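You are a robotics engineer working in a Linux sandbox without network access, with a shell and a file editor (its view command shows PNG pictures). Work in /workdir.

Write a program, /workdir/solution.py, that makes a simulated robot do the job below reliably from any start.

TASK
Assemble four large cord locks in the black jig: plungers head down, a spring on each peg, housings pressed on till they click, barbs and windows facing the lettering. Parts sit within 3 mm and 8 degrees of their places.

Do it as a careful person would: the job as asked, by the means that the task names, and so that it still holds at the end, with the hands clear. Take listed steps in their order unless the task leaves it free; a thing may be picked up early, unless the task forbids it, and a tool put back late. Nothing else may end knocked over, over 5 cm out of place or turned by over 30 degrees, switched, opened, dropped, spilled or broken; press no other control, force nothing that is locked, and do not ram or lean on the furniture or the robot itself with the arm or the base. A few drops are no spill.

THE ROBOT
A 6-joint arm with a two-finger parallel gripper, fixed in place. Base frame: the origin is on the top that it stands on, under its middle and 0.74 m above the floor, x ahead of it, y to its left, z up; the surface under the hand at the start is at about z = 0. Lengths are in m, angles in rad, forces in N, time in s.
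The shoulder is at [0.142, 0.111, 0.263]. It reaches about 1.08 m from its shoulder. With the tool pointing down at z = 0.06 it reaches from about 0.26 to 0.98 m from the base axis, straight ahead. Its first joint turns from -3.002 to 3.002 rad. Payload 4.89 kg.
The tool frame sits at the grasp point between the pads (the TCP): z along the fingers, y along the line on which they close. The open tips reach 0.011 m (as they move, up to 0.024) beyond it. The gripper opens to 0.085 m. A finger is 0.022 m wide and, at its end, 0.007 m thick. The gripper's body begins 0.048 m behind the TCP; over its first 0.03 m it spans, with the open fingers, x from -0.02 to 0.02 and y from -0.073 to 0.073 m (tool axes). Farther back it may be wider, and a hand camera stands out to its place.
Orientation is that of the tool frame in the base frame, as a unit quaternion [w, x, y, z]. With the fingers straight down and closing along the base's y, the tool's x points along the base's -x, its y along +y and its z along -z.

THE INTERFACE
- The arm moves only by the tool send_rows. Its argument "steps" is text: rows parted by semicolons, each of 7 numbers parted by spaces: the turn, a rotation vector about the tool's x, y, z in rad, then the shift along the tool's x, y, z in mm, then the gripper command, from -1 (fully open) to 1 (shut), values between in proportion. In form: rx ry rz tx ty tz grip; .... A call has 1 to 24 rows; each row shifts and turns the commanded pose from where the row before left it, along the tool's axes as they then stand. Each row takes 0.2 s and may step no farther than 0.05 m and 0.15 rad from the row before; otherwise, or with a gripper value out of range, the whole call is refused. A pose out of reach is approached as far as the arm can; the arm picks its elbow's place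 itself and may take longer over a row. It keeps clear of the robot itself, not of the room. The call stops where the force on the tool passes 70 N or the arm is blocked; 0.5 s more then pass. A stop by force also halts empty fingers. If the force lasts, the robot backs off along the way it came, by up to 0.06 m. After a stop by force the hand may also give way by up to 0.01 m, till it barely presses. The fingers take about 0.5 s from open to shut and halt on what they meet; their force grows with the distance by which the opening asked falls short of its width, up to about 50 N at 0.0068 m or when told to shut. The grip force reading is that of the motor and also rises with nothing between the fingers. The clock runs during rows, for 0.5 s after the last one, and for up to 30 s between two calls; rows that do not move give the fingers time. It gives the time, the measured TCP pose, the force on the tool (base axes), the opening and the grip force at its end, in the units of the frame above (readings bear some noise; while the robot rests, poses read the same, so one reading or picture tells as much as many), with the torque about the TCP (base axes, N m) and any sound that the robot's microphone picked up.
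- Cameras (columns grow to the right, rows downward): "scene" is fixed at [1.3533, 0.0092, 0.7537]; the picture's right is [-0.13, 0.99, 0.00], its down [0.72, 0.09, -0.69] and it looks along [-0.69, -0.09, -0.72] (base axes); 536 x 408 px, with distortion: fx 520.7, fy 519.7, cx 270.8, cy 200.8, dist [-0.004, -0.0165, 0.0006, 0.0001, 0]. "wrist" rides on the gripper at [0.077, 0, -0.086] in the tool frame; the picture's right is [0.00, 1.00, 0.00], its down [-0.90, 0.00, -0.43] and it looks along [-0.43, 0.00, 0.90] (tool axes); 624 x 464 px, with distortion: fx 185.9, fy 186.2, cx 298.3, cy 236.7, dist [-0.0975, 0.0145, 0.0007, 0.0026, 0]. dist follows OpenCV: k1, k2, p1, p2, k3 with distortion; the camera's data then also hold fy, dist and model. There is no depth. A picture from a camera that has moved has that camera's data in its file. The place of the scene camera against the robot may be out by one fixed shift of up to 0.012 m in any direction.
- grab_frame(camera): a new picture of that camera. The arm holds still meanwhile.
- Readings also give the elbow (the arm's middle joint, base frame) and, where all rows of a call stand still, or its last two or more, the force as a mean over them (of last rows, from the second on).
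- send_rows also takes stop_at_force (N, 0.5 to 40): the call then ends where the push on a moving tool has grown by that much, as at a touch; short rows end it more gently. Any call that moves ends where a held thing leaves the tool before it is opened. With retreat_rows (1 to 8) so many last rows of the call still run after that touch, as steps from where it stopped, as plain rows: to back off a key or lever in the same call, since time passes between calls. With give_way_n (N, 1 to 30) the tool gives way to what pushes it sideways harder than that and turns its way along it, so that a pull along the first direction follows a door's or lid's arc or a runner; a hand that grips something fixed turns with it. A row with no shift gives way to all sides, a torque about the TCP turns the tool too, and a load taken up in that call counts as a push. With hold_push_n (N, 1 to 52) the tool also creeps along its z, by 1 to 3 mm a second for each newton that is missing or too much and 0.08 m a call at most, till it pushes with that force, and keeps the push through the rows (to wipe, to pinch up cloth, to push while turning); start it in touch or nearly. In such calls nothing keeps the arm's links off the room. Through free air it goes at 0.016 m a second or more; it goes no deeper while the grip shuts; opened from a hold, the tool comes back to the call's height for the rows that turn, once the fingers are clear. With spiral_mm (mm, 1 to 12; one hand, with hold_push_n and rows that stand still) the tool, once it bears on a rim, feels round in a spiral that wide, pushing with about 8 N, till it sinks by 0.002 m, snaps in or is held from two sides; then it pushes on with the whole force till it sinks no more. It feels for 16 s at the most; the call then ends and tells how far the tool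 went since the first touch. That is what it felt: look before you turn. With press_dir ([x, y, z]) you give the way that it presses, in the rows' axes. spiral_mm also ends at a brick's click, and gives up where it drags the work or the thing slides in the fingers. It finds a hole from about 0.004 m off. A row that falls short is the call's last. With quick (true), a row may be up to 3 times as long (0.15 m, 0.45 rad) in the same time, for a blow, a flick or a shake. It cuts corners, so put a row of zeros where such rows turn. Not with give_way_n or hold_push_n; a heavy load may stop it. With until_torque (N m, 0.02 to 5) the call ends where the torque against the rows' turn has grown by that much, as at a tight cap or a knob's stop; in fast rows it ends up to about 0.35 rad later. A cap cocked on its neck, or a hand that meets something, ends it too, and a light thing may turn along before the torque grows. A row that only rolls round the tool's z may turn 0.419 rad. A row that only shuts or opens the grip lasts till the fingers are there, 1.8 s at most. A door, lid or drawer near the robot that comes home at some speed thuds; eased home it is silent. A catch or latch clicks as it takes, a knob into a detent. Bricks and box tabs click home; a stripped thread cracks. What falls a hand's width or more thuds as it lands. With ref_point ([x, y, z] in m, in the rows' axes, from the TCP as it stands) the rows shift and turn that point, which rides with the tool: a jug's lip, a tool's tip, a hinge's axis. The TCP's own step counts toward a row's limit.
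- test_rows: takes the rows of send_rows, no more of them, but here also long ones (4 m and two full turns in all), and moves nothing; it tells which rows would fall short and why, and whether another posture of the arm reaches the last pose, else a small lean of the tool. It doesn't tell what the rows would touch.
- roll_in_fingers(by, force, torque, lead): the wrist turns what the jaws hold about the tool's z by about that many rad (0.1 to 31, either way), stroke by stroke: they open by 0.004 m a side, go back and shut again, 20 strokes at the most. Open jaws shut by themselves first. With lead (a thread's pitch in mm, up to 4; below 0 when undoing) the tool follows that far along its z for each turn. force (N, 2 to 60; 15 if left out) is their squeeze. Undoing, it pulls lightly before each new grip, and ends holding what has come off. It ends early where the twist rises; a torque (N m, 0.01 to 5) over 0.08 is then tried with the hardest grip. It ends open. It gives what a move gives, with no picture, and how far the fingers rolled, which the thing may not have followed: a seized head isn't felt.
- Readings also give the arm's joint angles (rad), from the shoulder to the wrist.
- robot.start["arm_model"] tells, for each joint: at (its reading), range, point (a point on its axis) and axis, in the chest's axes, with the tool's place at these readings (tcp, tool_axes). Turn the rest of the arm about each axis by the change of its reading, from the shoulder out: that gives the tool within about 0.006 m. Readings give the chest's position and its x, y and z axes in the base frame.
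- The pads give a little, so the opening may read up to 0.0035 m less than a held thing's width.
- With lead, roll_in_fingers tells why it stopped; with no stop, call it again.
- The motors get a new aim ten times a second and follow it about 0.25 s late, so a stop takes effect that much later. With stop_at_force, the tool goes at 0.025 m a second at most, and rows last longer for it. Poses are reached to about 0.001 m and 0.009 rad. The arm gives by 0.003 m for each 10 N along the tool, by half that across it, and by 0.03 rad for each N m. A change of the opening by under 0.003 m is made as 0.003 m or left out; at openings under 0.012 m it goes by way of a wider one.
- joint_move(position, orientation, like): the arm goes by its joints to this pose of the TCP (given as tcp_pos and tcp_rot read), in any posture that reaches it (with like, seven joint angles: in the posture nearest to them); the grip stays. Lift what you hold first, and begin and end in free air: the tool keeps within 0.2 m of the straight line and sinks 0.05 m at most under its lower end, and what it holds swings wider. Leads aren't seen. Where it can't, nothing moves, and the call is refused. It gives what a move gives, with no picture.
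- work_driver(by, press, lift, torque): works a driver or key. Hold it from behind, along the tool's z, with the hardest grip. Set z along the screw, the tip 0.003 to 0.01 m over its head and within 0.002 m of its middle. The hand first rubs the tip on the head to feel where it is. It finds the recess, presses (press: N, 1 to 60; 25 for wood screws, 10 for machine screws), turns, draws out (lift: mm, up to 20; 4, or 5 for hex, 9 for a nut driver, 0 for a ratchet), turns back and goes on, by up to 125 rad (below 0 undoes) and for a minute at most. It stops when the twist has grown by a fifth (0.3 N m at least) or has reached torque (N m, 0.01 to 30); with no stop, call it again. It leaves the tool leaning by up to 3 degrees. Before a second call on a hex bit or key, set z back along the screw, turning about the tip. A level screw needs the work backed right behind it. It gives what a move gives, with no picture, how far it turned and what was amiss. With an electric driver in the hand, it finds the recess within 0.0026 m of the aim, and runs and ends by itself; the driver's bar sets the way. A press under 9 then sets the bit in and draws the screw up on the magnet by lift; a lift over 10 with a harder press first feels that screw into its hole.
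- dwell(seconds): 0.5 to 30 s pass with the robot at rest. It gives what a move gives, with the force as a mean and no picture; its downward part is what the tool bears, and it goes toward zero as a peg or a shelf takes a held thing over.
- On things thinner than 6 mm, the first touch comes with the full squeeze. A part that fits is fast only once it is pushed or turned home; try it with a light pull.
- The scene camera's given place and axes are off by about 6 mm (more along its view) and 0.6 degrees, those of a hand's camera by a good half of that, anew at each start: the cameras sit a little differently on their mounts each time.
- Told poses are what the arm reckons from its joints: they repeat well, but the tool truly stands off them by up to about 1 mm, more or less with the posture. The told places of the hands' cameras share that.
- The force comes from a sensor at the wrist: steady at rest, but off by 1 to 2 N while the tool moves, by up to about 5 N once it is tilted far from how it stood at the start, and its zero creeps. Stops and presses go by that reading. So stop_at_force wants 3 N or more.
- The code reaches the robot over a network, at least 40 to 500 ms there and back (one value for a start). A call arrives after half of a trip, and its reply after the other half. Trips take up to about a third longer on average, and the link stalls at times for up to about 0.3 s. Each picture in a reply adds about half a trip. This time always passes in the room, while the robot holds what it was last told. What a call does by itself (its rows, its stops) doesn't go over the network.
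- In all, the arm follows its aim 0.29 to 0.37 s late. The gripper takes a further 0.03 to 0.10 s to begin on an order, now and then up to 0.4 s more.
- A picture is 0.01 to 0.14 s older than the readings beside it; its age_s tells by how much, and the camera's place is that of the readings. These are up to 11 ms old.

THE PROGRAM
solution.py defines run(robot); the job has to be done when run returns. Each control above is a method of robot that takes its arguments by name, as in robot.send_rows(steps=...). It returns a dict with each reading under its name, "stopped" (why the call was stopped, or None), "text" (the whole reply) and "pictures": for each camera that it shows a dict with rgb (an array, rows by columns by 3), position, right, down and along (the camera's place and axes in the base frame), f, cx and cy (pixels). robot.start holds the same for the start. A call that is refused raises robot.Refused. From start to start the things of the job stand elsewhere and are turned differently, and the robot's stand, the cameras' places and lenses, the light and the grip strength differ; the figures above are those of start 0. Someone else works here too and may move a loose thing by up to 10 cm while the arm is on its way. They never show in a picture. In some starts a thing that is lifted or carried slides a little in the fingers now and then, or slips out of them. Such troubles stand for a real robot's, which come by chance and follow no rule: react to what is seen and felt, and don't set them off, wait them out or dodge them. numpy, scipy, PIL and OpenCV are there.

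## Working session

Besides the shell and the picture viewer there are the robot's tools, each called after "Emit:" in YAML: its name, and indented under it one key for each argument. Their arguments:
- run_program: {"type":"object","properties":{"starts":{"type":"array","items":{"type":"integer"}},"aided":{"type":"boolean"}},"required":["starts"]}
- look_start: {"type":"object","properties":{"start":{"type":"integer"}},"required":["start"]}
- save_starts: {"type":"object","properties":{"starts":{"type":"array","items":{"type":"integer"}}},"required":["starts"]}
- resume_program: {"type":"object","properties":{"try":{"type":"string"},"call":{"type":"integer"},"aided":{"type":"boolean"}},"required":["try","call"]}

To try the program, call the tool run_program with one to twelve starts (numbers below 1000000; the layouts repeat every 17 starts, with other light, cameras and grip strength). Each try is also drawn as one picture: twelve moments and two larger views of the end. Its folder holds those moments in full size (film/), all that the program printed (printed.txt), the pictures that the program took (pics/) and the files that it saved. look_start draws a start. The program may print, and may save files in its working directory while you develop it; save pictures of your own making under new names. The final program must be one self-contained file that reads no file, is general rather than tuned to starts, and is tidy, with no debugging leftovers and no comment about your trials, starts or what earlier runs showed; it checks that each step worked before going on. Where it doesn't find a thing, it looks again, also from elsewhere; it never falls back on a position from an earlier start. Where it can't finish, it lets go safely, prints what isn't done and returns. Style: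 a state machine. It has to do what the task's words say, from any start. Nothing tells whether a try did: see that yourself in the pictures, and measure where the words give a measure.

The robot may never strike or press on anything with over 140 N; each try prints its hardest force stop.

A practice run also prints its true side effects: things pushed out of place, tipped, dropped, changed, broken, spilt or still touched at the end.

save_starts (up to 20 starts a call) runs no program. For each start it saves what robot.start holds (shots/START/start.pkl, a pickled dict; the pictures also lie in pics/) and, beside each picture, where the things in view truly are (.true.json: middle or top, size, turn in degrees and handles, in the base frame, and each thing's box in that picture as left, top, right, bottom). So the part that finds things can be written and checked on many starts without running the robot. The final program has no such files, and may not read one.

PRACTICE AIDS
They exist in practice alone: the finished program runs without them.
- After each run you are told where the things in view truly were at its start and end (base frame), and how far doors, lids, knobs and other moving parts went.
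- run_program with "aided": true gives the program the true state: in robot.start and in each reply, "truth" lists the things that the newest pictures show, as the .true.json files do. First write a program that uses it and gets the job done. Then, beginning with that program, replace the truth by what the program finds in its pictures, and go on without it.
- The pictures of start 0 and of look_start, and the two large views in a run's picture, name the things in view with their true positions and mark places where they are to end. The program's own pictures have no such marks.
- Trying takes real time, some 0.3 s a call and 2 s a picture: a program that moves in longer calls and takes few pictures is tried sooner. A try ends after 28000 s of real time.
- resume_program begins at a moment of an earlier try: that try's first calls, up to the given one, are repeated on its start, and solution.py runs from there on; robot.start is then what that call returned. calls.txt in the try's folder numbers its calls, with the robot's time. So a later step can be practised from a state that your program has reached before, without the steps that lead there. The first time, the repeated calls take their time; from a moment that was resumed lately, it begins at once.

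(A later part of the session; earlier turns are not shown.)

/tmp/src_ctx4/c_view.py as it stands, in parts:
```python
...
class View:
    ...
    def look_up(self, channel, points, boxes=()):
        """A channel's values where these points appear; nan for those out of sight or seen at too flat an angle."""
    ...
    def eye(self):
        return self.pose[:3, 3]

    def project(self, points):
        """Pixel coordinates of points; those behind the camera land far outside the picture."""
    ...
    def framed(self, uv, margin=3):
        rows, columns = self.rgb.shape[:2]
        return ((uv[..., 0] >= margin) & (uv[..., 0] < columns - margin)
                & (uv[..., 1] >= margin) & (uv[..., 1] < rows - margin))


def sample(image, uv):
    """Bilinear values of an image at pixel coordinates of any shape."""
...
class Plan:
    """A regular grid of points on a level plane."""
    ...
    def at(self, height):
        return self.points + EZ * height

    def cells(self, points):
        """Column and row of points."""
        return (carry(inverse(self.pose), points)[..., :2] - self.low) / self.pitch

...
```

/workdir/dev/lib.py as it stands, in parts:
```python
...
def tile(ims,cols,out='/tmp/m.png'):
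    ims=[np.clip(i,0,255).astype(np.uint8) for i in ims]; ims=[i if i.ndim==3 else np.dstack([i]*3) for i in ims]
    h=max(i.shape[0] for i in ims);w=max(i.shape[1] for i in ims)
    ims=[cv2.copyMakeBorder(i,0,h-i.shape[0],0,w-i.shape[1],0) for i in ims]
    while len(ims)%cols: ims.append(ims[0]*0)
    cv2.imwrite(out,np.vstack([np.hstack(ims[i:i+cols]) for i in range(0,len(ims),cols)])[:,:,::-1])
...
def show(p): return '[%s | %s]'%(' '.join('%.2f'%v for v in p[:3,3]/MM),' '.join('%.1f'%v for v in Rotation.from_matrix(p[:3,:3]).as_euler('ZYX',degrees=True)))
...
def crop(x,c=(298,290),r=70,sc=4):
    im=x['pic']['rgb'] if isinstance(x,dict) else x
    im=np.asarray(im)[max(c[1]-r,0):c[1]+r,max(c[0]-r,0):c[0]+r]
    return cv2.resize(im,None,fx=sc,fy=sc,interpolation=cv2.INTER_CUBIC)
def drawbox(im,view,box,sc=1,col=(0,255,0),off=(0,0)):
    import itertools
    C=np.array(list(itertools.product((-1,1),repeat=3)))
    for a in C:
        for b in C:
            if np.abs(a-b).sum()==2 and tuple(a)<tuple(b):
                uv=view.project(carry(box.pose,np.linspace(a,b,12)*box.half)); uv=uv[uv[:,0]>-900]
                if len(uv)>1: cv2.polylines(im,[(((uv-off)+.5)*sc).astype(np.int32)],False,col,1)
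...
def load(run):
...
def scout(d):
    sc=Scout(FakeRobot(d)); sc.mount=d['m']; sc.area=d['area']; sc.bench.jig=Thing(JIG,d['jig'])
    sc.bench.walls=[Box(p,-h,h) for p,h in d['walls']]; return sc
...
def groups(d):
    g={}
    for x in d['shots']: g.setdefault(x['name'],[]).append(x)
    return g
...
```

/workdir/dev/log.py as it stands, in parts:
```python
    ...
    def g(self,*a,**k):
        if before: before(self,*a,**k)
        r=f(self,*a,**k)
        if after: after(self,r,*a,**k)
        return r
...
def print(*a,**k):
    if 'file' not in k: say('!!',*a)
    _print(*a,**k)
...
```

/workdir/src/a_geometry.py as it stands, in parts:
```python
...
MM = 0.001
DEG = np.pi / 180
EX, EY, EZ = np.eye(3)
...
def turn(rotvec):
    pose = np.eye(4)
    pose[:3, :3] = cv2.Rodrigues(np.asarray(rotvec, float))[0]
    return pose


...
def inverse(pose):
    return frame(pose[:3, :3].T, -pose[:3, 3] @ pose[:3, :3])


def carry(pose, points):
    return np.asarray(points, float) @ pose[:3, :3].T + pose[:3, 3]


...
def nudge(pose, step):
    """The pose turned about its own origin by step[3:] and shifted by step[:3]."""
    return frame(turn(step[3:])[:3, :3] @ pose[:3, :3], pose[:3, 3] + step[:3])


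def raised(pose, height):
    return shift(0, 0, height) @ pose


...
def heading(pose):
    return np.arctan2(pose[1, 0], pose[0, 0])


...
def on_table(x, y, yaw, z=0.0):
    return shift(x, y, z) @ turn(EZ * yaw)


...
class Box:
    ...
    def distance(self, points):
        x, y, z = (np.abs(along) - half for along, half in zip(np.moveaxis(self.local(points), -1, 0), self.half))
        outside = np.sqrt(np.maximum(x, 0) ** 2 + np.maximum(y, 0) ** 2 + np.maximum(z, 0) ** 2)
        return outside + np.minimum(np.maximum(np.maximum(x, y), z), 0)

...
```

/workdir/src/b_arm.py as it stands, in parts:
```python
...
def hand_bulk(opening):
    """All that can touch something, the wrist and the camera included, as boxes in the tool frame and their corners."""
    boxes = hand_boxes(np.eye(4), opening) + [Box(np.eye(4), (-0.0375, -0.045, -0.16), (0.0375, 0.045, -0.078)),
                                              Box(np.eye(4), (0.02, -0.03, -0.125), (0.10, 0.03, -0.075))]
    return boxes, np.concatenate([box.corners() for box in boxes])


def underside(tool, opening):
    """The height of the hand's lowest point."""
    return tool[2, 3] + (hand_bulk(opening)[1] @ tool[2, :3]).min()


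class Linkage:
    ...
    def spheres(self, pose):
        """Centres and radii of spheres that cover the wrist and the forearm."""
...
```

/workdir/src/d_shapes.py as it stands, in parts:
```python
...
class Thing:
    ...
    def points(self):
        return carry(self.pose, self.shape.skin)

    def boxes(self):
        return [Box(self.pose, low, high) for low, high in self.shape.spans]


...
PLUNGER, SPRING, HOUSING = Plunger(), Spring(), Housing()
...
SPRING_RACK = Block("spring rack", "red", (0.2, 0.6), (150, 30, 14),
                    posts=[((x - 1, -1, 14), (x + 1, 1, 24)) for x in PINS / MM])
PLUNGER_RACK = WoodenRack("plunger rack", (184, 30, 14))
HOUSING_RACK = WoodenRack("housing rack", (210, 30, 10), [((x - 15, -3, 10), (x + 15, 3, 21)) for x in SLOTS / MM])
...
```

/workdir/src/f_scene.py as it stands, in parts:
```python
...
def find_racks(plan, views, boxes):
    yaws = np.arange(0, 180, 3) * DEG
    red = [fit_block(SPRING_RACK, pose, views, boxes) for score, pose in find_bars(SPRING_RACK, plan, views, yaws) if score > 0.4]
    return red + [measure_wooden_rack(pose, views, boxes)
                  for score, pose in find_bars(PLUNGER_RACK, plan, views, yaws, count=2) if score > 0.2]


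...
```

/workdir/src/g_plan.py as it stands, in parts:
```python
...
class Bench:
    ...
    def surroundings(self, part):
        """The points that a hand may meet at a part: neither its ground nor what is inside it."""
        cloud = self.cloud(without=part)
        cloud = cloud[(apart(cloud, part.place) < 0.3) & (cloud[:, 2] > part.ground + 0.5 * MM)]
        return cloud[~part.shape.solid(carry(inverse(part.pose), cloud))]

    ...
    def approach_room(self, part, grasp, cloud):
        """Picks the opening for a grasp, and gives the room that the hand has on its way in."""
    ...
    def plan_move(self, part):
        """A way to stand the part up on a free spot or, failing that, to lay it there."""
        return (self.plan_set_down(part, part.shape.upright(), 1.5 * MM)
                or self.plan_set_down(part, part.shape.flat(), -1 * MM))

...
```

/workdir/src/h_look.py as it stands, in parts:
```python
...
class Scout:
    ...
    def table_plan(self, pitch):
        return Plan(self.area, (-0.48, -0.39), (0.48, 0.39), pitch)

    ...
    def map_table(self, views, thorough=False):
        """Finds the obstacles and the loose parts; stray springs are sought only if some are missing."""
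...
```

```bash
cd /workdir; cat src/f_scene.py src/f_springs.py
```

```text
# ---------------------------------------------------------------- finding things on the table

def mosaic(views, channel, points, boxes=()):
    """The least and the mean value that the views have for these points; nan where none sees them."""
    values = np.array([np.full(points.shape[:-1], np.nan)] + [view.look_up(channel, points, boxes) for view in views])
    count = np.isfinite(values).sum(0)
    return np.fmin.reduce(values), np.nansum(values, 0) / np.where(count, count, np.nan)


def find_bars(block, plan, views, yaws, count=1):
    """The places on the plan that a long block's colour fills best, each with how well."""
    image = ramp(np.nan_to_num(mosaic(views, block.channel, plan.at(block.size[2] - 2 * MM))[1]), *block.tone)
    if block.channel == "wood":
        image *= ramp(np.nan_to_num(mosaic(views, "white", plan.at(block.size[2]))[1]), 0.5, 0.3)
        image *= ramp(np.nan_to_num(mosaic(views, "wood", plan.at(block.size[2]))[1]), 1.2, 0.9)
    length, width = block.size[:2]
    scores = []
    for yaw in yaws:
        inner = plan.bar_mean(image, yaw, length, width)
        sides = (plan.bar_mean(image, yaw, length, width + 0.024) * (width + 0.024) - inner * width) / 0.024
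        ends = (plan.bar_mean(image, yaw, length + 0.06, width) * (length + 0.06) - inner * length) / 0.06
        scores.append(inner - 0.7 * sides - 0.3 * ends)
    best, which = np.max(scores, 0), np.argmax(scores, 0)
    found = []
    for _ in range(count):
        cell = np.unravel_index(best.argmax(), best.shape)
        pose = on_table(*plan.points[cell][:2], yaws[which[cell]])
        found.append((best[cell], pose))
        best[Box(pose, (-length, -width, -1), (length, width, 1)).distance(plan.points) < 0] = 0
    return found


def fit_block(block, pose, views, boxes=()):
    return fit_pose(block, pose, views, spread_of(10, 0.1, 0.05, 5), (6, 4, 3, 2, 1.5, 1.5), boxes)


def measure_wooden_rack(pose, views, boxes):
    """The two wooden racks differ in length."""
    pose = fit_block(PLUNGER_RACK, pose, views, boxes).pose
    strips = lattice((-0.14, -0.01, 0.011), (0.14, 0.01, 0.011), 1 * MM)[:, [0, -1], 0]
    wood = np.nan_to_num(mosaic(views, "wood", carry(pose, strips))[1]).max(1)
    runs, _ = ndimage.label(ndimage.median_filter(wood, 9) > 0.55 * np.median(wood[60:-60]))
    along = strips[runs == np.bincount(runs[60:-60]).argmax(), 0, 0]
    block = HOUSING_RACK if np.ptp(along) > 0.197 else PLUNGER_RACK
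    return fit_block(block, pose @ shift(along.mean()), views, boxes)


def find_racks(plan, views, boxes):
    yaws = np.arange(0, 180, 3) * DEG
    red = [fit_block(SPRING_RACK, pose, views, boxes) for score, pose in find_bars(SPRING_RACK, plan, views, yaws) if score > 0.4]
    return red + [measure_wooden_rack(pose, views, boxes)
                  for score, pose in find_bars(PLUNGER_RACK, plan, views, yaws, count=2) if score > 0.2]


def covered_table(plan, views):
    """The cells where no view shows bare table."""
    foreign = np.nan_to_num(mosaic(views, "foreign", plan.at(0))[0], nan=2.0)
    return cv2.medianBlur(foreign.astype(np.float32), 3) > 0.9


def broad(mask, plan, radius):
    """Those patches of a mask that a disc fits into, small gaps aside."""
    mask = cv2.morphologyEx(mask.astype(np.uint8), cv2.MORPH_CLOSE, disc(4 * MM / plan.pitch))
    return cv2.morphologyEx(mask, cv2.MORPH_OPEN, disc(radius / plan.pitch)) > 0


def find_leaflet(plan, views, near):
    """Boxes for the leaning board and the wall behind it; its foot is the edge of a broad pale patch near a point."""
    pale = broad(np.nan_to_num(mosaic(views, "white", plan.at(0))[0]) > 0.35, plan, 12 * MM)
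    feet = []
    for contour in cv2.findContours(pale.astype(np.uint8), cv2.RETR_EXTERNAL, cv2.CHAIN_APPROX_NONE)[0]:
        if cv2.contourArea(contour) * plan.pitch ** 2 > 0.015:
            rim = plan.points[contour[:, 0, 1], contour[:, 0, 0]]
            for yaw in np.arange(0, 360, 1) * DEG:
                pose = on_table(*near[:2], yaw)
                x, y, _ = carry(inverse(pose), rim).T
                foot = np.percentile(x, 5)
                on_foot = np.abs(x - foot) < 4 * MM
                if foot > 0.03 and np.median(x) - foot < 0.25:
                    feet.append((np.sum(on_foot) * np.exp(-foot / 0.2), pose @ shift(np.median(x[on_foot])), y[on_foot]))
    if not feet:
        return []
    _, pose, along = max(feet, key=lambda foot: foot[0])
    spare = 0.015 + max(0.42 - np.ptp(along), 0)
    return [Box(pose @ turn(-EY * 61 * DEG), (0, along.min() - spare, -0.1), (0.31, along.max() + spare, 0)),
            Box(pose, (0.19, -2, -1), (1, 2, 2))]


def find_clutter(plan, views, blocks, walls):
    """Points that fill the space of unknown things, the cells that are bare, and the cells that bulky things take."""
    covered = covered_table(plan, views)
    unknown = covered & ~np.any([plan.footprint(block.points(), 5 * MM) for block in blocks], 0)
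    bulky = broad(unknown, plan, 24 * MM)
    tall = bulky.copy()
    for wall in walls:
        tall &= ~plan.footprint(wall.corners(), 12 * MM)
    rim = tall & plan.grown(~tall, 4 * MM)
    sparse = np.zeros(plan.shape, bool)
    sparse[::4, ::4] = True
    points = [plan.at(0.012)[unknown & ~plan.grown(bulky, 6 * MM)], plan.at(0.085)[tall & sparse]]
    points += [plan.at(height)[rim][::2] for height in np.arange(0.013, 0.086, 0.012)]
    return np.concatenate(points), ~covered, bulky


def lettering_contrast(jig, views):
    """How much more the jig's -y side than its +y side bears a pale line of writing, with black above and below it."""
    contrasts = []
    for side in (-1, 1):
        face = carry(jig.pose, lattice((-0.06, side * JIG.size[1] / 2, 0.002), (0.06, side * JIG.size[1] / 2, 0.018), 1 * MM))
        lights = [view.look_up("light", face)[:, 0] for view in views if side * unit(view.eye - jig.place) @ jig.pose[:3, 1] > 0.3]
        lines = [np.log(light[:, 5:11].mean(1) / np.maximum(light[:, :2].mean(1), light[:, 14:].mean(1))) for light in lights]
        contrasts.append(max([np.nanmedian(line) for line in lines if np.isfinite(line).mean() > 0.5], default=0.15))
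    return contrasts[0] - contrasts[1]


def slot_offset(jig, views):
    """How far along the jig its dark slots lie from where its outline puts them."""
    shifts = np.arange(-7, 7, 0.1) * MM
    band = lattice((0.6, -2, 0), (2.2, 2, 0), 0.8).reshape(-1, 3) * MM
    contrasts = []
    for view, slot, end in product(views, SLOTS, (-1, 1)):
        edge = np.c_[slot + end * SLOT_LENGTH / 2 + shifts, 0 * shifts, 0 * shifts + JIG.size[2]][:, None]
        outer, inner = (view.look_up("light", carry(jig.pose, edge + band * (side, 1, 1))) for side in (end, -end))
        contrasts.append(np.clip(np.log((outer.mean(1) + 0.02) / (inner.mean(1) + 0.02)), -0.5, 0.5))
    return shifts[np.nansum(contrasts, 0).argmax()]


def orientations(shape):
    """Ways that a part can stand or lie on a level top, and ways that it can lean on something."""
    yaws = np.arange(0, 360, 12) * DEG
    level = [turn(EZ * yaw) for yaw in yaws[:15]] + [turn(EZ * yaw) @ turn(EX * np.pi / 2) for yaw in yaws]
    spins = np.arange(0, 360 if shape is PLUNGER else 180, 22.5) * DEG
    leaning = [turn(EZ * yaw) @ turn(EX * (90 - lean) * DEG) @ turn(EY * spin)
               for lean, count in ((20, 8), (40, 12), (60, 16), (78, 18))
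               for yaw in np.arange(count) * 2 * np.pi / count for spin in spins]
    return np.array(level)[:, :3, :3], np.array(leaning)[:, :3, :3]


class WhitePatch:
    """The space around a white speck, with how white the views see each place in it."""
    PITCH = 1.5 * MM

    def __init__(self, centre, ground, views, boxes, others):
        self.centre, self.ground, self.others = centre, ground, others
        self.views = sorted((view for view in views if np.isfinite(view.look_up("speck", centre[None], boxes)[0])),
                            key=lambda view: np.linalg.norm(view.eye - centre))[:6]
        self.low = np.r_[centre[:2] - 48 * MM, ground - 6 * MM]
        self.grid = lattice(self.low, self.low + np.array([96, 96, 57]) * MM, self.PITCH)
        self.boxes = [box for box in boxes if box.distance(centre) < 0.09]
        least, mean = mosaic(self.views, "speck", self.grid, self.boxes)
        self.white = np.nan_to_num((least + mean) / 2, nan=0.25).astype(np.float32)
        for other in others:
            self.white[other.shape.solid(carry(inverse(other.pose), self.grid))] = 0.25
        self.white[self.grid[..., 2] < ground] = 0.25

    def guesses(self, shape, turns, count):
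        """The poses in which the shape is white inside and not outside, the best few that differ."""
        column = self.white[:, :, 4:].max(2)
        near = np.linalg.norm(self.grid[:, :, 0, :2] - self.centre[:2], axis=-1) < 20 * MM
        cells = thinned(np.argwhere(near & (column > 0.5 * column[near].max())), 200)
        strides = np.array(self.white.strides) // self.white.itemsize
        flat, bases = self.white.ravel(), cells @ strides[:2]
        rated = []
        for axes in turns:
            height = self.ground + shape.resting_height(axes)
            core, shell = (np.rint((points @ axes.T + EZ * (height - self.low[2])) / self.PITCH).astype(int) @ strides
                           for points in (shape.core, shape.shell))
            score = flat[bases[:, None] + core].mean(1) - flat[bases[:, None] + shell].mean(1)
            rated.append((score.max(), frame(axes, np.r_[self.grid[(*cells[score.argmax()], 0)][:2], height])))
        chosen = []
        for _, pose in sorted(rated, key=lambda entry: -entry[0])[:12 * count]:
            if all(np.linalg.norm(gap(pose @ flip, other)[3:]) > 25 * DEG for other in chosen for flip in shape.flips):
                chosen.append(pose)
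        return chosen[:count]

    def overlap(self, thing):
        """How well the part's silhouettes and the white in the pictures cover each other."""
        both = either = 0.0
        to_part = inverse(thing.pose)
        for view in self.views[:4]:
            sight = unit(thing.place - view.eye)
            across = unit(np.cross(sight, EX))
            reach = np.linalg.norm(thing.shape.half) + 6 * MM
            window = lattice((-reach,) * 2, (reach,) * 2, reach / 18).reshape(-1, 2)
            points = thing.place + window[np.hypot(*window.T) < reach] @ [across, np.cross(sight, across)]
            white = view.look_up("speck", points)
            inside = thing.shape.covers(carry(to_part, view.eye), carry(to_part, points))
            usable = np.isfinite(white) & ~view.hidden(points, self.boxes)
            for other in self.others:
                if np.linalg.norm(other.place - thing.place) < 0.06:
                    back = inverse(other.pose)
                    usable &= inside | ~other.shape.covers(carry(back, view.eye), carry(back, points))
            both += (white * inside)[usable].sum()
            either += np.maximum(white, inside)[usable].sum()
        return both / (either + 1)

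    def best_part(self, shapes, leaning):
        """The part and pose that explain the patch best, with a merit between 0 and 1."""
        spread = spread_of(4, 2, 25, 25) if leaning else spread_of(4, 0.5, 1, 15)
        things = [fit_pose(shape, pose, self.views, spread, boxes=self.boxes) for shape in shapes
                  for pose in self.guesses(shape, orientations(shape)[leaning], 6 if leaning else 2)]
        for thing in things:
            thing.merit = np.sqrt(thing.agreement * self.overlap(thing)) - 0.04 * leaning
        return max(things, key=lambda thing: thing.merit)


def white_map(plan, views, bench):
    """For each cell, how much the views agree on something white above it that is not a checked lock."""
    floor, boxes = bench.floor(plan), bench.boxes()
    for view in views:
        view.mark_specks(bench.jig.boxes())
    white = np.zeros(plan.shape, np.float32)
    for height in np.array([3, 7, 13, 20]) * MM:
        level = np.nan_to_num(mosaic(views, "speck", plan.at(floor[..., None] + height), boxes)[0])
        white = np.maximum(white, level * bench.open_table(plan, height))
    for part in bench.checked:
        white[plan.footprint(part.points(), 6 * MM)] = 0
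    return cv2.GaussianBlur(white, (0, 0), 3.5 * MM / plan.pitch)


def find_parts(plan, views, bench, thorough):
    """The white parts that lie loose on the plan. On the jig, or if thorough, leaning poses are tried as well."""
    white, found = white_map(plan, views, bench), []
    for _ in range(24):
        cell = np.unravel_index(white.argmax(), white.shape)
        if white[cell] < 0.2:
            break
        spot = plan.points[cell]
        white[apart(plan.points, spot) < 14 * MM] = 0
        grounds = bench.floors_near(spot, 0.0)
        patches = [WhitePatch(spot + EZ * (ground + 0.012), ground, views, bench.boxes(), found + bench.checked)
                   for ground in grounds]
        things = [patch.best_part((PLUNGER, HOUSING), False) for patch in patches if patch.views]
        if (thorough or JIG.size[2] in grounds) and all(thing.merit < 0.8 for thing in things):
            things += [patch.best_part((PLUNGER, HOUSING), True) for patch in patches if patch.views]
        thing = max(things, key=lambda thing: thing.merit, default=None)
        if thing and thing.merit > 0.35:
            found.append(thing)
            white[plan.footprint(thing.points(), 9 * MM)] = 0
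    return [thing for thing in found
            if not any(part.shape is thing.shape and apart(part.place, thing.place) < 5 * MM for part in bench.fitted)]


class SteelPatch:
    """What the views show of thin grey things around a point, each on a small screen across its line of sight."""

    def __init__(self, centre, views, boxes):
        self.centre, self.screens = centre, []
        views = sorted((view for view in views if np.isfinite(view.look_up("steel", centre[None], boxes)[0])),
                       key=lambda view: np.linalg.norm(view.eye - centre))
        for view in views[:4]:
            sight = unit(centre - view.eye)
            across = unit(np.cross(sight, EX))
            axes = np.array([across, np.cross(sight, across)])
            pixel = np.linalg.norm(centre - view.eye) / view.focal[0]
            window = lattice((-0.024,) * 2, (0.024,) * 2, max(0.7 * pixel, 0.6 * MM)).reshape(-1, 2)
            steel = view.look_up("steel", centre + window @ axes)
            known = np.isfinite(steel)
            self.screens.append((view.eye, axes, window[known], steel[known], pixel + 0.3 * MM))

    def compare(self, place, axis):
        """For each screen: what it shows, what such a spring would cover, and the distance from its axis."""
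        radius, _, half_length = SPRING.half
        for eye, axes, window, steel, blur in self.screens:
            rays = place + np.outer((-1, 1), half_length * axis) - eye
            a, b = rays @ axes.T * np.linalg.norm(self.centre - eye) / (rays @ unit(self.centre - eye))[:, None]
            reach = max(np.linalg.norm(b - a) / 2 - radius * (1 - abs(axis @ unit(place - eye))), 0.0)
            offset, along = window - (a + b) / 2, unit(b - a)
            distance = np.linalg.norm(offset - np.clip(offset @ along, -reach, reach)[:, None] * along, axis=1)
            yield steel, ramp(radius - distance, -blur, blur), distance

    def merit(self, place, axis):
        shares = [np.minimum(steel, cover)[distance < 8 * MM].sum() / (np.maximum(steel, cover)[distance < 8 * MM].sum() + 1)
                  for steel, cover, distance in self.compare(place, axis)]
        return (np.mean(shares) + min(shares)) / 2

    def refine(self, place, axis, free):
        """Moves the spring onto the pictures; of its three shifts and three turns, only the free ones change."""
        def placed(values):
            step = np.zeros(6)
            step[free] = values - 10
            return place + step[:3] * MM, turn(step[3:] * 0.1)[:3, :3] @ axis

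        def residuals(values):
            return np.concatenate([cover - steel for steel, cover, _ in self.compare(*placed(values))])

        return placed(least_squares(residuals, np.full(len(free), 10.0), method="lm", diff_step=0.005, max_nfev=70).x)

    def level_fit(self, guesses, height, floors):
        """The best of the guesses, refined, and set on a floor if it is near one."""
        place, axis = max(guesses, key=lambda guess: self.merit(*guess))
        turns = [] if axis[2] else [5]
        place, axis = self.refine(place, axis, [0, 1, 2] + turns)
        level = min(np.add(floors, height), key=lambda level: abs(level - place[2]))
        return self.refine(np.r_[place[:2], level], axis, [0, 1] + turns) if abs(level - place[2]) < 3 * MM else (place, axis)

    def best_spring(self, floors):
        """The spring that explains the patch best: standing, lying or, if that is clearly better, leaning."""
        standing = [(self.centre - EZ * drop * MM, EZ) for drop in (0, 3, 6, 9)]
        lying = [(self.centre + axis * slide * MM, axis) for yaw in np.arange(0, 180, 15) * DEG
                 for axis in [turn(EZ * yaw)[:3, 0]] for slide in (-5, 0, 5)]
        fits = [self.level_fit(standing, SPRING.half[2], floors), self.level_fit(lying, SPRING.half[0], floors)]
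        rated = [(self.merit(*fit), *fit) for fit in fits]
        for place, axis in [self.refine(*fit, list(range(6))) for fit in fits]:
            if 0.1 < abs(axis[2]) < 0.96:
                rated.append((self.merit(place, axis) - 0.06, place, axis * np.sign(axis[2])))
        merit, place, axis = max(rated, key=lambda entry: entry[0])
        return Thing(SPRING, on_table(*place[:2], np.arctan2(axis[1], axis[0]), place[2]) @ turn(EY * slant(axis)), merit=merit)


def steel_map(plan, views, bench):
    """For each cell, how much the views agree on something thin and grey above it, and at what height."""
    known = bench.fitted + [part for part in bench.loose if (bench.on_pin(part) if part.shape is SPRING else part.merit > LIKELY)]
    for view in views:
        view.mark_steel([box for part in known for box in part.boxes()])
    floor, boxes = bench.floor(plan), bench.boxes()
    heights = np.array([floor + height for height in np.array([2, 8, 15]) * MM])
    levels = []
    for height in heights:
        least, mean = np.nan_to_num(mosaic(views, "steel", plan.at(height[..., None]), boxes))
        levels.append(cv2.GaussianBlur(least * 0.7 + mean * 0.3, (0, 0), 1.3 * MM / plan.pitch))
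    steel = np.max(levels, 0) * bench.open_table(plan, 0.0)
    return steel, np.take_along_axis(heights, np.argmax(levels, 0)[None], 0)[0]


def find_springs(plan, views, bench, count, fixtures=0.0):
    """The likeliest springs that are off their pins, at most so many. Fixtures is a steel map of what to overlook."""
    steel, heights = steel_map(plan, views, bench)
    steel -= fixtures
    found = []
    for _ in range(count):
        cell = np.unravel_index(steel.argmax(), steel.shape)
        if steel[cell] < 0.25:
            break
        steel[apart(plan.points, plan.points[cell]) < 11 * MM] = 0
        patch = SteelPatch(plan.points[cell] + EZ * heights[cell], views, bench.boxes())
        if len(patch.screens) > 1:
            found.append(patch.best_spring(bench.floors_near(patch.centre, 6 * MM)))
    found.sort(key=lambda spring: -spring.merit)
    return [spring for index, spring in enumerate(found) if spring.merit > 0.25 and -2 * MM < spring.place[2] < 0.05
            and not bench.on_pin(spring) and all(apart(spring.place, other.place) > 8 * MM for other in found[:index])]


def pin_is_bare(place, views):
    """Whether the views lack the pale column that a spring at this place would raise above its pin."""
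    contrasts = []
    for view in views:
        sight = place - view.eye
        if unit(sight)[2] > -0.95 and np.linalg.norm(sight) < 0.36:
            across = np.outer((-5.5, -1, 0, 1, 5.5), unit(np.cross(sight, EZ)))
            white = view.look_up("white", place + (np.linspace(4.5, 8, 5)[:, None, None] * EZ + across) * MM).mean(0)
            contrasts += [white[1:4].mean() - white[[0, 4]].max()] if np.isfinite(white).all() else []
    return bool(contrasts) and np.median(contrasts) < 0.3
```

```bash
cd /workdir; grep -n "" runs/024_start48/log.txt | sed -n '1,8p'; grep -n "^ *4[5-9][0-9] \|^ *5[0-4][0-9] " runs/024_start48/log.txt | cut -c1-220 | head -40; cat /tmp/t2.py
```

```text
1:   0    0 == find_jig None None
2:   6    8 == calibrate None None
3:  37   62 jig [702.3 -244.5 0.0 | 180.0 0.0 0.0] mount [-1.1 -1.2 3.0 | -0.2 0.0 -0.2] [('s', 0.9), ('s', 0.9), ('s', 0.9), ('s', 0.9), ('h', 0.81), ('h', 0.78), ('h', 0.5), ('h', 0.87), ('p', 0.72), ('p', 0.67), ('p', 0.8), ('p', 0.57), ('p', 0.4), ('p', 0.38)]
4:  44   95 insp plunger [489.1 -225.0 10.7 | -166.4 0.0 0.0] 0.78 lead 2.2 gr 0 true [ 489 -225   12] y-166 t0 d[-0.1  0.  -0.3]
5:  44   95 == fit 0 plunger
6:  44   95 pick w6.5 o18.5 tilt 0 camz 0.00 held [0.0 0.0 27.5 | 0.0 0.0 180.0] under 13.9
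7:  47  104    there True 0.67 [0.08 0.04 0.01]
8:  52  112    lifted w 6.4 [489.1 -225.4 30.0 | -166.3 -0.2 -0.0] true [ 489 -225   32] y-166 t0 d[-0.1  0.4  0.4]
109: 450  839    carried w 13.6 [728.8 -244.1 72.8 | 179.5 -0.1 0.0] true [ 729 -244   73] y180 t0 d[0.2 0.1 0.2]
110: 462  858 seated housing True [-0.0 0.0 0.0 | 0.1 0.0 -0.2] 0.82 lead 2.8 true [ 729 -244   38] y-180 t0 d[ 0.1  0.2 -0. ]
111: 462  858 == press 1 housing
112: 470  872    feel left 4.3 under 52.2 xy [0.47 0.1 ] F [0.4 0.1 1.5] 
113: 471  876    push 20 under 50.4 [-3.   1.  19.5] snap
114: 484  896 insp housing [573.6 -284.6 7.1 | -147.7 0.0 90.0] 0.91 lead 1.4 gr 0 true [ 574 -285    7] y-148 t90 d[ 0.4 -0.4 -0.1]
115: 484  896 == stand_up 2 housing
116: 484  896 pick w43.2 o48.7 tilt 45 camz -0.71 held [6.5 -0.0 17.5 | 90.0 0.0 -45.0] under 0.7
117: 487  909    there True 0.87 [ 0.04 -0.37  0.  ]
118: 493  920    feel left 15.5 under 16.8 xy [-0.1  -0.31] F [0.7 0.2 0.7] 
119: 493  920 !! stand_up: something is in the way of the fingers
120: 493  920 == recover 2 housing
121: 495  922 == survey 2 housing
122: 514  953 [('h', 0.56, 578, -160), ('h', 0.86, 574, -285), ('h', 0.5, 580, -157)]
123: 524  979 insp housing [573.7 -284.6 7.1 | -147.8 0.0 90.0] 0.92 lead 1.4 gr 0 true [ 574 -285    7] y-148 t90 d[ 0.3 -0.4 -0.1]
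124: 524  979 == stand_up 2 housing
125: 524  979 pick w43.2 o48.7 tilt 45 camz -0.71 held [6.5 0.0 17.5 | 90.0 0.0 -45.0] under 0.7
126: 527  992    there True 0.88 [ 0.22 -0.56 -0.01]
127: 529  997    feel left 14.8 under 16.1 xy [ 0.06 -1.  ] F [1.2 0.2 0.8] 
128: 529  997 !! stand_up: something is in the way of the fingers
129: 529  997 == recover 2 housing
130: 531  999 == survey 2 housing
exec(open('/workdir/dev/lib.py').read())
d=load('024_start48'); g=groups(d); sc=scout(d); b=sc.bench
print([k for k in g if k.startswith(('surv','stand','insp'))])
V=[x['view'] for x in g['survey495']] if 'survey495' in g else [x['view'] for x in [v for k,v in g.items() if k.startswith('survey')][1]]
sc.map_table(V); print([(r.shape.name,show(r.pose),round(r.agreement,2)) for r in b.racks])
IM=[]
for k in ('inspect471','stand_up484'):
    for x in g[k][-2:]:
        v=x['view']; im=v.rgb.copy()
        for r in b.blocks:
            for bx in r.boxes(): drawbox(im,v,bx)
        uv=v.project(np.array([[.574,-.285,.007]]))[0].astype(int); IM.append(crop(im,uv,110,2))
tile(IM,3)
```

```bash
cd /workdir; cat > /tmp/t2.py <<'E'
exec(open('/workdir/dev/lib.py').read())
d=load('024_start48'); g=groups(d); sc=scout(d); b=sc.bench
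V=[x['view'] for x in g['survey495']]
sc.map_table(V); print([(r.shape.name,show(r.pose),round(r.agreement,2)) for r in b.racks])
print({(t['name'],tuple(t['centre']),t.get('yaw'),tuple(t['size'])) for x in d['shots'] for t in x['truth'] or [] if 'rack' in t['name']})
IM=[]
for k in ('inspect473','stand_up484','survey495'):
    xs=g[k] if k!='survey495' else sorted(g[k],key=lambda x:np.linalg.norm(x['view'].eye[:2]-[.62,-.3]))[:2]
    for x in xs[-3:]:
        v=x['view']; im=v.rgb.copy()
        for r in b.blocks:
            for bx in r.boxes(): drawbox(im,v,bx)
        uv=v.project(np.array([[.59,-.295,.007]]))[0].astype(int); IM.append(crop(im,uv,110,2))
tile(IM,3)
E
python /tmp/t2.py
```

```text
[('spring rack', '[623.48 -78.53 -0.06 | 174.4 -0.0 0.0]', 0.88), ('plunger rack', '[685.17 -148.25 -0.01 | 3.8 -0.0 0.0]', 0.43), ('housing rack', '[674.21 -307.61 -0.00 | 3.6 0.0 -0.0]', 0.53)]
{('housing rack', (0.677, -0.31, 0.011), -176.0, (0.21, 0.03, 0.021)), ('pin rack', (1.375, -0.14, 0.012), -180.0, (0.04, 0.124, 0.023)), ('spring rack', (0.624, -0.078, 0.011), 174.0, (0.15, 0.03, 0.021)), ('plunger rack', (0.683, -0.148, 0.007), -179.0, (0.184, 0.03, 0.014)), ('spring rack', (0.624, -0.078, 0.011), 175.0, (0.15, 0.03, 0.021))}
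```

View /tmp/m.png

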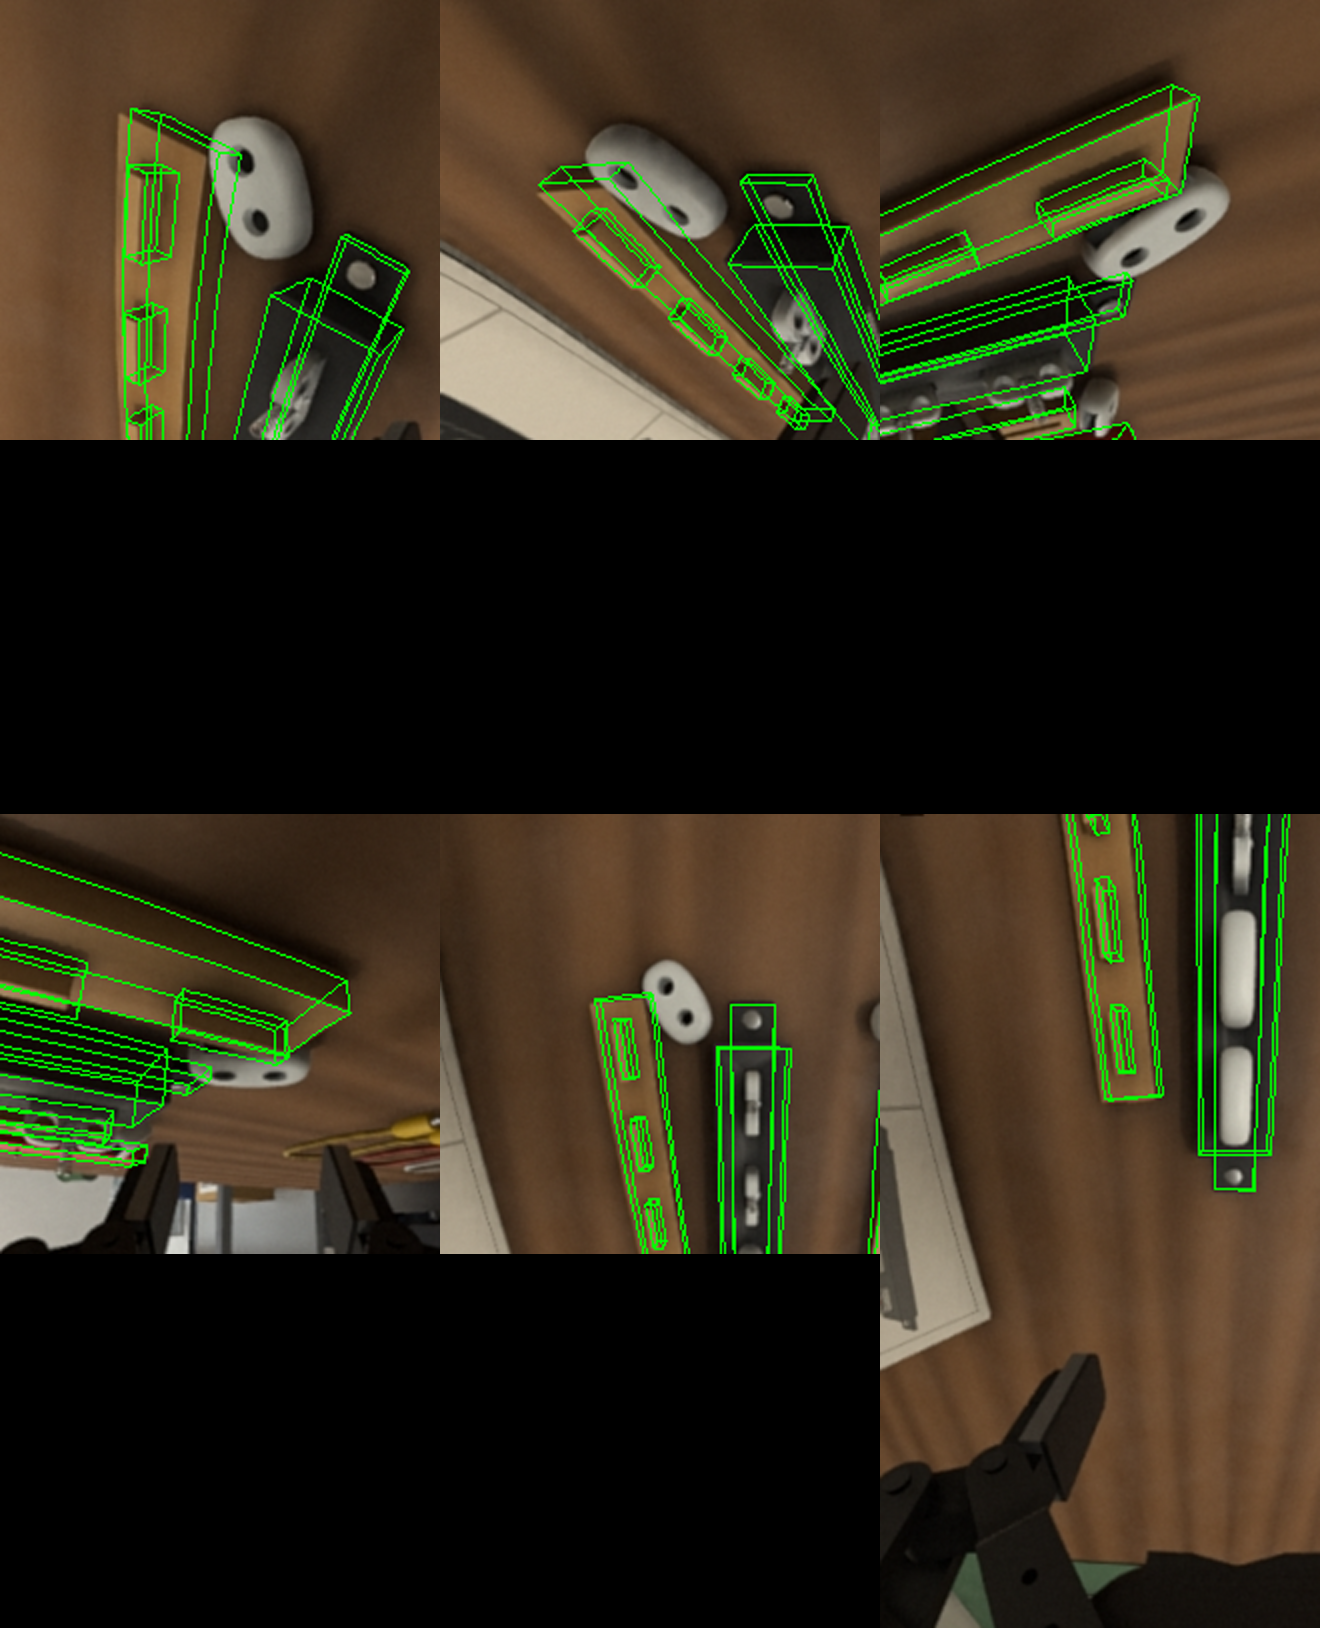

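```bash
cd /workdir; grep -A3 "pick w43.2 o48.7" runs/024_start48/log.txt | grep "feel left" | cut -c1-120; cat > /tmp/t3.py <<'E'
exec(open('/workdir/dev/lib.py').read())
d=load('024_start48'); g=groups(d); sc=scout(d); b=sc.bench
V=[x['view'] for x in g['survey495']]
sc.map_table(V)
hov=g['stand_up484'][-1]['view'].tool
print(show(hov), underside(hov,.0487)/MM)
tool=raised(hov,.0165-underside(hov,.0487))
boxes,corners=hand_bulk(.0487)
true=Thing(HOUSING_RACK,on_table(.677,-.31,4*DEG))
H=Thing(HOUSING,on_table(.5736,-.2846,-147.7*DEG,.0071)@turn(EX*np.pi/2))
for n,P in [('jig',b.jig.points()),('rack fit',b.racks[2].points()),('rack true',true.points()),('clutter',b.clutter),('H',H.points())]:
    loc=carry(inverse(tool),P); D=np.array([bx.distance(loc).min() for bx in boxes]); k=D.argmin(); print(n,D/MM,'at',P[boxes[k].distance(loc).argmin()]/MM)
for w in b.walls: print('wall',w.distance(carry(tool,corners)).min()/MM)
c,r=b.linkage.spheres(tool); print((b.walls[0].distance(c)-r)/MM)
print([ (t['name'],t['centre'],t['size']) for x in d['shots'][:12] for t in x['truth'] or [] if 'leaf' in t['name'] or 'instr' in t['name']][:1])
print(show(b.walls[0].pose),b.walls[0].half)
E
python /tmp/t3.py; grep -n "" runs/024_start48/calls.txt | sed -n '488,496p' | cut -c1-300
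```

```text
 303  550    feel left 15.3 under 16.5 xy [ 0.53 -0.48] F [ 1.2 -0.8  0.2] 
 493  920    feel left 15.5 under 16.8 xy [-0.1  -0.31] F [0.7 0.2 0.7] 
 529  997    feel left 14.8 under 16.1 xy [ 0.06 -1.  ] F [1.2 0.2 0.8] 
 667 1281    feel left 15.2 under 16.5 xy [-0.12 -1.04] F [ 0.7 -0.6  1.1] 
 705 1359    feel left 14.8 under 16.1 xy [ 0.33 -1.  ] F [ 1.7 -0.1  1. ] 
 741 1434    feel left 15.6 under 16.8 xy [-0.02 -0.65] F [1.1 0.3 0.9] 
 781 1515    feel left 16.2 under 17.5 xy [-0.31 -0.1 ] F [ 0.8 -0.3  1.2] 
 821 1596    feel left 15.9 under 17.1 xy [ 0.17 -0.47] F [1.2 0.2 0.7] 
 857 1671    feel left 15.3 under 16.6 xy [-0.01 -1.09] F [1.2 0.2 0.6] 
[577.06 -291.12 58.87 | -57.8 44.9 179.9] 36.10213481259743
jig [58.65 47.65 58.44 62.82  0.14  9.55 23.5  84.88 88.29] at [ 596.5  -263.64   22.  ]
rack fit [37.37 17.06 19.49 19.4  23.52 22.28 17.9  52.89 50.2 ] at [ 568.47 -299.3    10.  ]
rack true [37.36 19.55 21.27 19.39 25.8  24.54 18.77 51.72 48.17] at [ 605.96 -311.96   21.  ]
clutter [102.6  101.39 100.01  77.27 143.9  152.75 157.16 103.86 109.98] at [ 452. -354.   61.]
H [62.24  6.71 16.82 35.81  5.84 15.95 35.38 93.2  90.2 ] at [ 591.24 -275.21   12.29]
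wall 15.005250941359863
wall 175.43582411832904
[ 59.05  51.93  44.81  39.47  84.21 123.62 147.26  87.09  46.31  34.13  83.37 120.85 161.1  210.38]
[('leaflet', [0.713, -0.519, 0.133], [0.42, 0.193, 0.265])]
[712.50 -545.88 111.33 | -90.0 -61.0 0.0] [0.15 0.23 0.05]
488:488 910.9 s send_rows
489:489 912.4 s send_rows
490:490 914.0 s send_rows
491:491 915.5 s send_rows
492:492 917.0 s send_rows
493:493 920.0 s send_rows
494:494 921.1 s send_rows
495:495 922.5 s send_rows
496:496 923.6 s send_rows
```

```bash
cd /workdir; cat >> /tmp/t3.py <<'E'
print('width',g['stand_up484'][-1]['read']['gripper_width'])
b.loose=[]
pl=b.plan_move(H); gr=pl[0]; t=gr.tool(H.pose); print(show(t),gr.opening,b.approach_room(H,gr,b.surroundings(H)))
for back in range(0,36,3):
    tt=nudge(t,np.r_[gr.away*back*MM,0,0,0]); loc=carry(inverse(tt),b.jig.points()); print(back,np.array([bx.distance(loc).min() for bx in boxes])/MM)
E
python /tmp/t3.py | tail -15; python - <<'E'
import pickle,glob,re,numpy as np
for r in ['024_start48','024_start45']:
    d=pickle.load(open(f'/workdir/runs/{r}/data.pkl','rb'))
    L=open(f'/workdir/runs/{r}/log.txt').read()
    P=[(int(m[0]),float(m[1])) for m in re.findall(r'(?m)^ *(\d+) +\d+ pick w[\d.]+ o([\d.]+)',L)]
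    print(sorted({(o,round(next(x for x in d['shots'] if x['call']>c)['read']['gripper_width']*1000,1)) for c,o in P}))
E
```

```text
[712.50 -545.88 111.33 | -90.0 -61.0 0.0] [0.15 0.23 0.05]
width 0.0492
[577.74 -291.15 24.04 | -57.7 45.0 180.0] 0.0487 -0.0007918539319592011
0 [48.9  42.52 51.54 56.21 -0.79 -0.09 13.68 75.14 79.57]
3 [50.83 43.28 52.74 57.36 -0.79  1.84 15.62 77.08 81.15]
6 [52.77 44.14 53.99 58.56 -0.79  3.65 17.56 79.02 82.82]
9 [54.7  45.08 55.3  59.82 -0.79  5.64 19.49 80.95 84.55]
12 [56.64 46.09 56.66 61.12 -0.79  7.52 21.43 82.89 86.36]
15 [58.58 47.18 58.06 62.47  0.3   9.5  23.41 84.82 88.23]
18 [60.51 48.34 59.51 63.86  1.89 11.39 25.59 86.76 90.16]
21 [62.49 49.56 60.8  65.28  3.89 13.35 27.92 88.7  92.09]
24 [64.55 50.84 61.48 66.75  5.76 15.44 30.36 90.64 94.03]
27 [66.69 52.18 62.23 68.25  7.9  17.78 32.9  92.57 95.96]
30 [68.88 53.59 63.04 69.78 10.46 20.3  35.51 94.51 97.9 ]
33 [71.14 55.13 63.93 71.34 13.21 22.93 38.18 96.46 99.83]
[(16.3, 4.8), (18.5, 18.8), (18.5, 19.2), (25.7, 25.2), (25.7, 25.6), (25.7, 26.0), (48.7, 49.2), (51.2, 51.2), (55.2, 54.8), (55.2, 55.2)]
[(16.3, 4.4), (16.3, 4.8), (18.5, 18.0), (18.5, 18.4), (25.7, 25.6), (25.7, 26.0), (55.2, 54.8), (55.2, 55.2)]
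```

```bash
cd /workdir
cat > dev/t_rack.py <<'E'
exec(open('/workdir/dev/lib.py').read())
for run in sys.argv[1:]:
    d=load(run); g=groups(d); sc=scout(d); b=sc.bench
    k=[k for k in g if k.startswith('calibrate')][0]
    A=[x['view'] for x in g[k]]; V=A[:-7]
    T={t['name']:t for x in g[k] for t in x['truth'] or [] if 'rack' in t['name']}
    out=[]
    for r in find_racks(sc.table_plan(3*MM),V,b.jig.boxes()):
        if r.shape is SPRING_RACK: continue
        t=T[r.shape.name]; tp=on_table(*t['centre'][:2],t['yaw']*DEG); e=inverse(tp)@r.pose
        out.append('%s %5.1f %5.1f %4.1f (%.2f)'%(r.shape.name[0],e[0,3]/MM,e[1,3]/MM,(heading(e)/DEG+90)%180-90,r.agreement))
    print(run,' | '.join(sorted(out)))
    del d,g,A,V
E
python dev/t_rack.py 020_start0 021_start9 023_start1 023_start6 023_start13 024_start37 024_start41 024_start43 024_start45 024_start48 024_start49
```

```text
020_start0 h   1.5  -2.3 -0.1 (0.50) | p   0.6  -3.1  0.1 (0.58)
021_start9 h   1.8   1.3  1.9 (0.32) | p   2.1   2.4 -0.0 (0.58)
023_start1 h   1.4  -1.8 -0.0 (0.56) | p   0.7   3.0 -0.2 (0.71)
023_start6 h   1.6  -2.3 -0.2 (0.45) | p   2.7   2.8 -0.1 (0.62)
023_start13 h   3.3 -12.4  5.7 (0.28) | p  -2.7   0.2  2.5 (0.47)
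024_start37 h   1.9   3.0 -0.0 (0.60) | p   2.3  -0.2  2.8 (0.43)
024_start41 h   3.3  -1.8 -0.2 (0.44) | p   2.1   3.7 -0.5 (0.56)
024_start43 h  -2.6   1.0  2.4 (0.31) | p   1.9  -1.9  3.0 (0.37)
024_start45 h   0.7  -1.9 -0.1 (0.52) | p   0.8   2.0 -0.0 (0.65)
024_start48 h   2.7  -2.5 -0.3 (0.54) | p -19.2  -0.2 -2.9 (0.35)
024_start49 h   1.6  -0.7 -0.2 (0.41) | p  -4.0   4.1  0.0 (0.42)
```

```bash
cd /workdir; cat > /tmp/t4.py <<'E'
exec(open('/workdir/dev/lib.py').read())
d=load('024_start45'); g=groups(d)
k=[k for k in g if k.startswith('calibrate')][0]
T={t['name']:t for x in g[k] for t in x['truth'] or [] if 'rack' in t['name']}
IM=[]
for n,blk in (('housing rack',HOUSING_RACK),('plunger rack',PLUNGER_RACK)):
    t=T[n]; tp=on_table(*t['centre'][:2],t['yaw']*DEG); pl=Plan(tp,(-.12,-.03),(.12,.03),.4*MM)
    vs_=sorted([x['view'] for x in d['shots'] if x['view'].framed(x['view'].project(pl.at(.01)[::30,::30])).all() and np.isfinite(x['view'].look_up('wood',pl.at(.01)[::30,::30])).mean()>.7],key=lambda v:np.linalg.norm(v.eye-tp[:3,3]))
    for v in vs_[:12:3]:
        im=sample(v.rgb,v.project(pl.at(blk.size[2])))*1.5
        c=pl.cells(carry(tp,np.array([(1,1,0),(-1,1,0),(-1,-1,0),(1,-1,0)])*blk.size/2)).astype(np.int32)
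        im=np.clip(im,0,255).astype(np.uint8); cv2.polylines(im,[c],True,(0,255,0),1)
        cv2.putText(im,str(np.round(carry(inverse(tp),v.eye)/MM)),(5,15),0,.5,(255,255,0)); IM.append(im)
tile(IM,2)
E
python /tmp/t4.py
```

```text
(no output)
```

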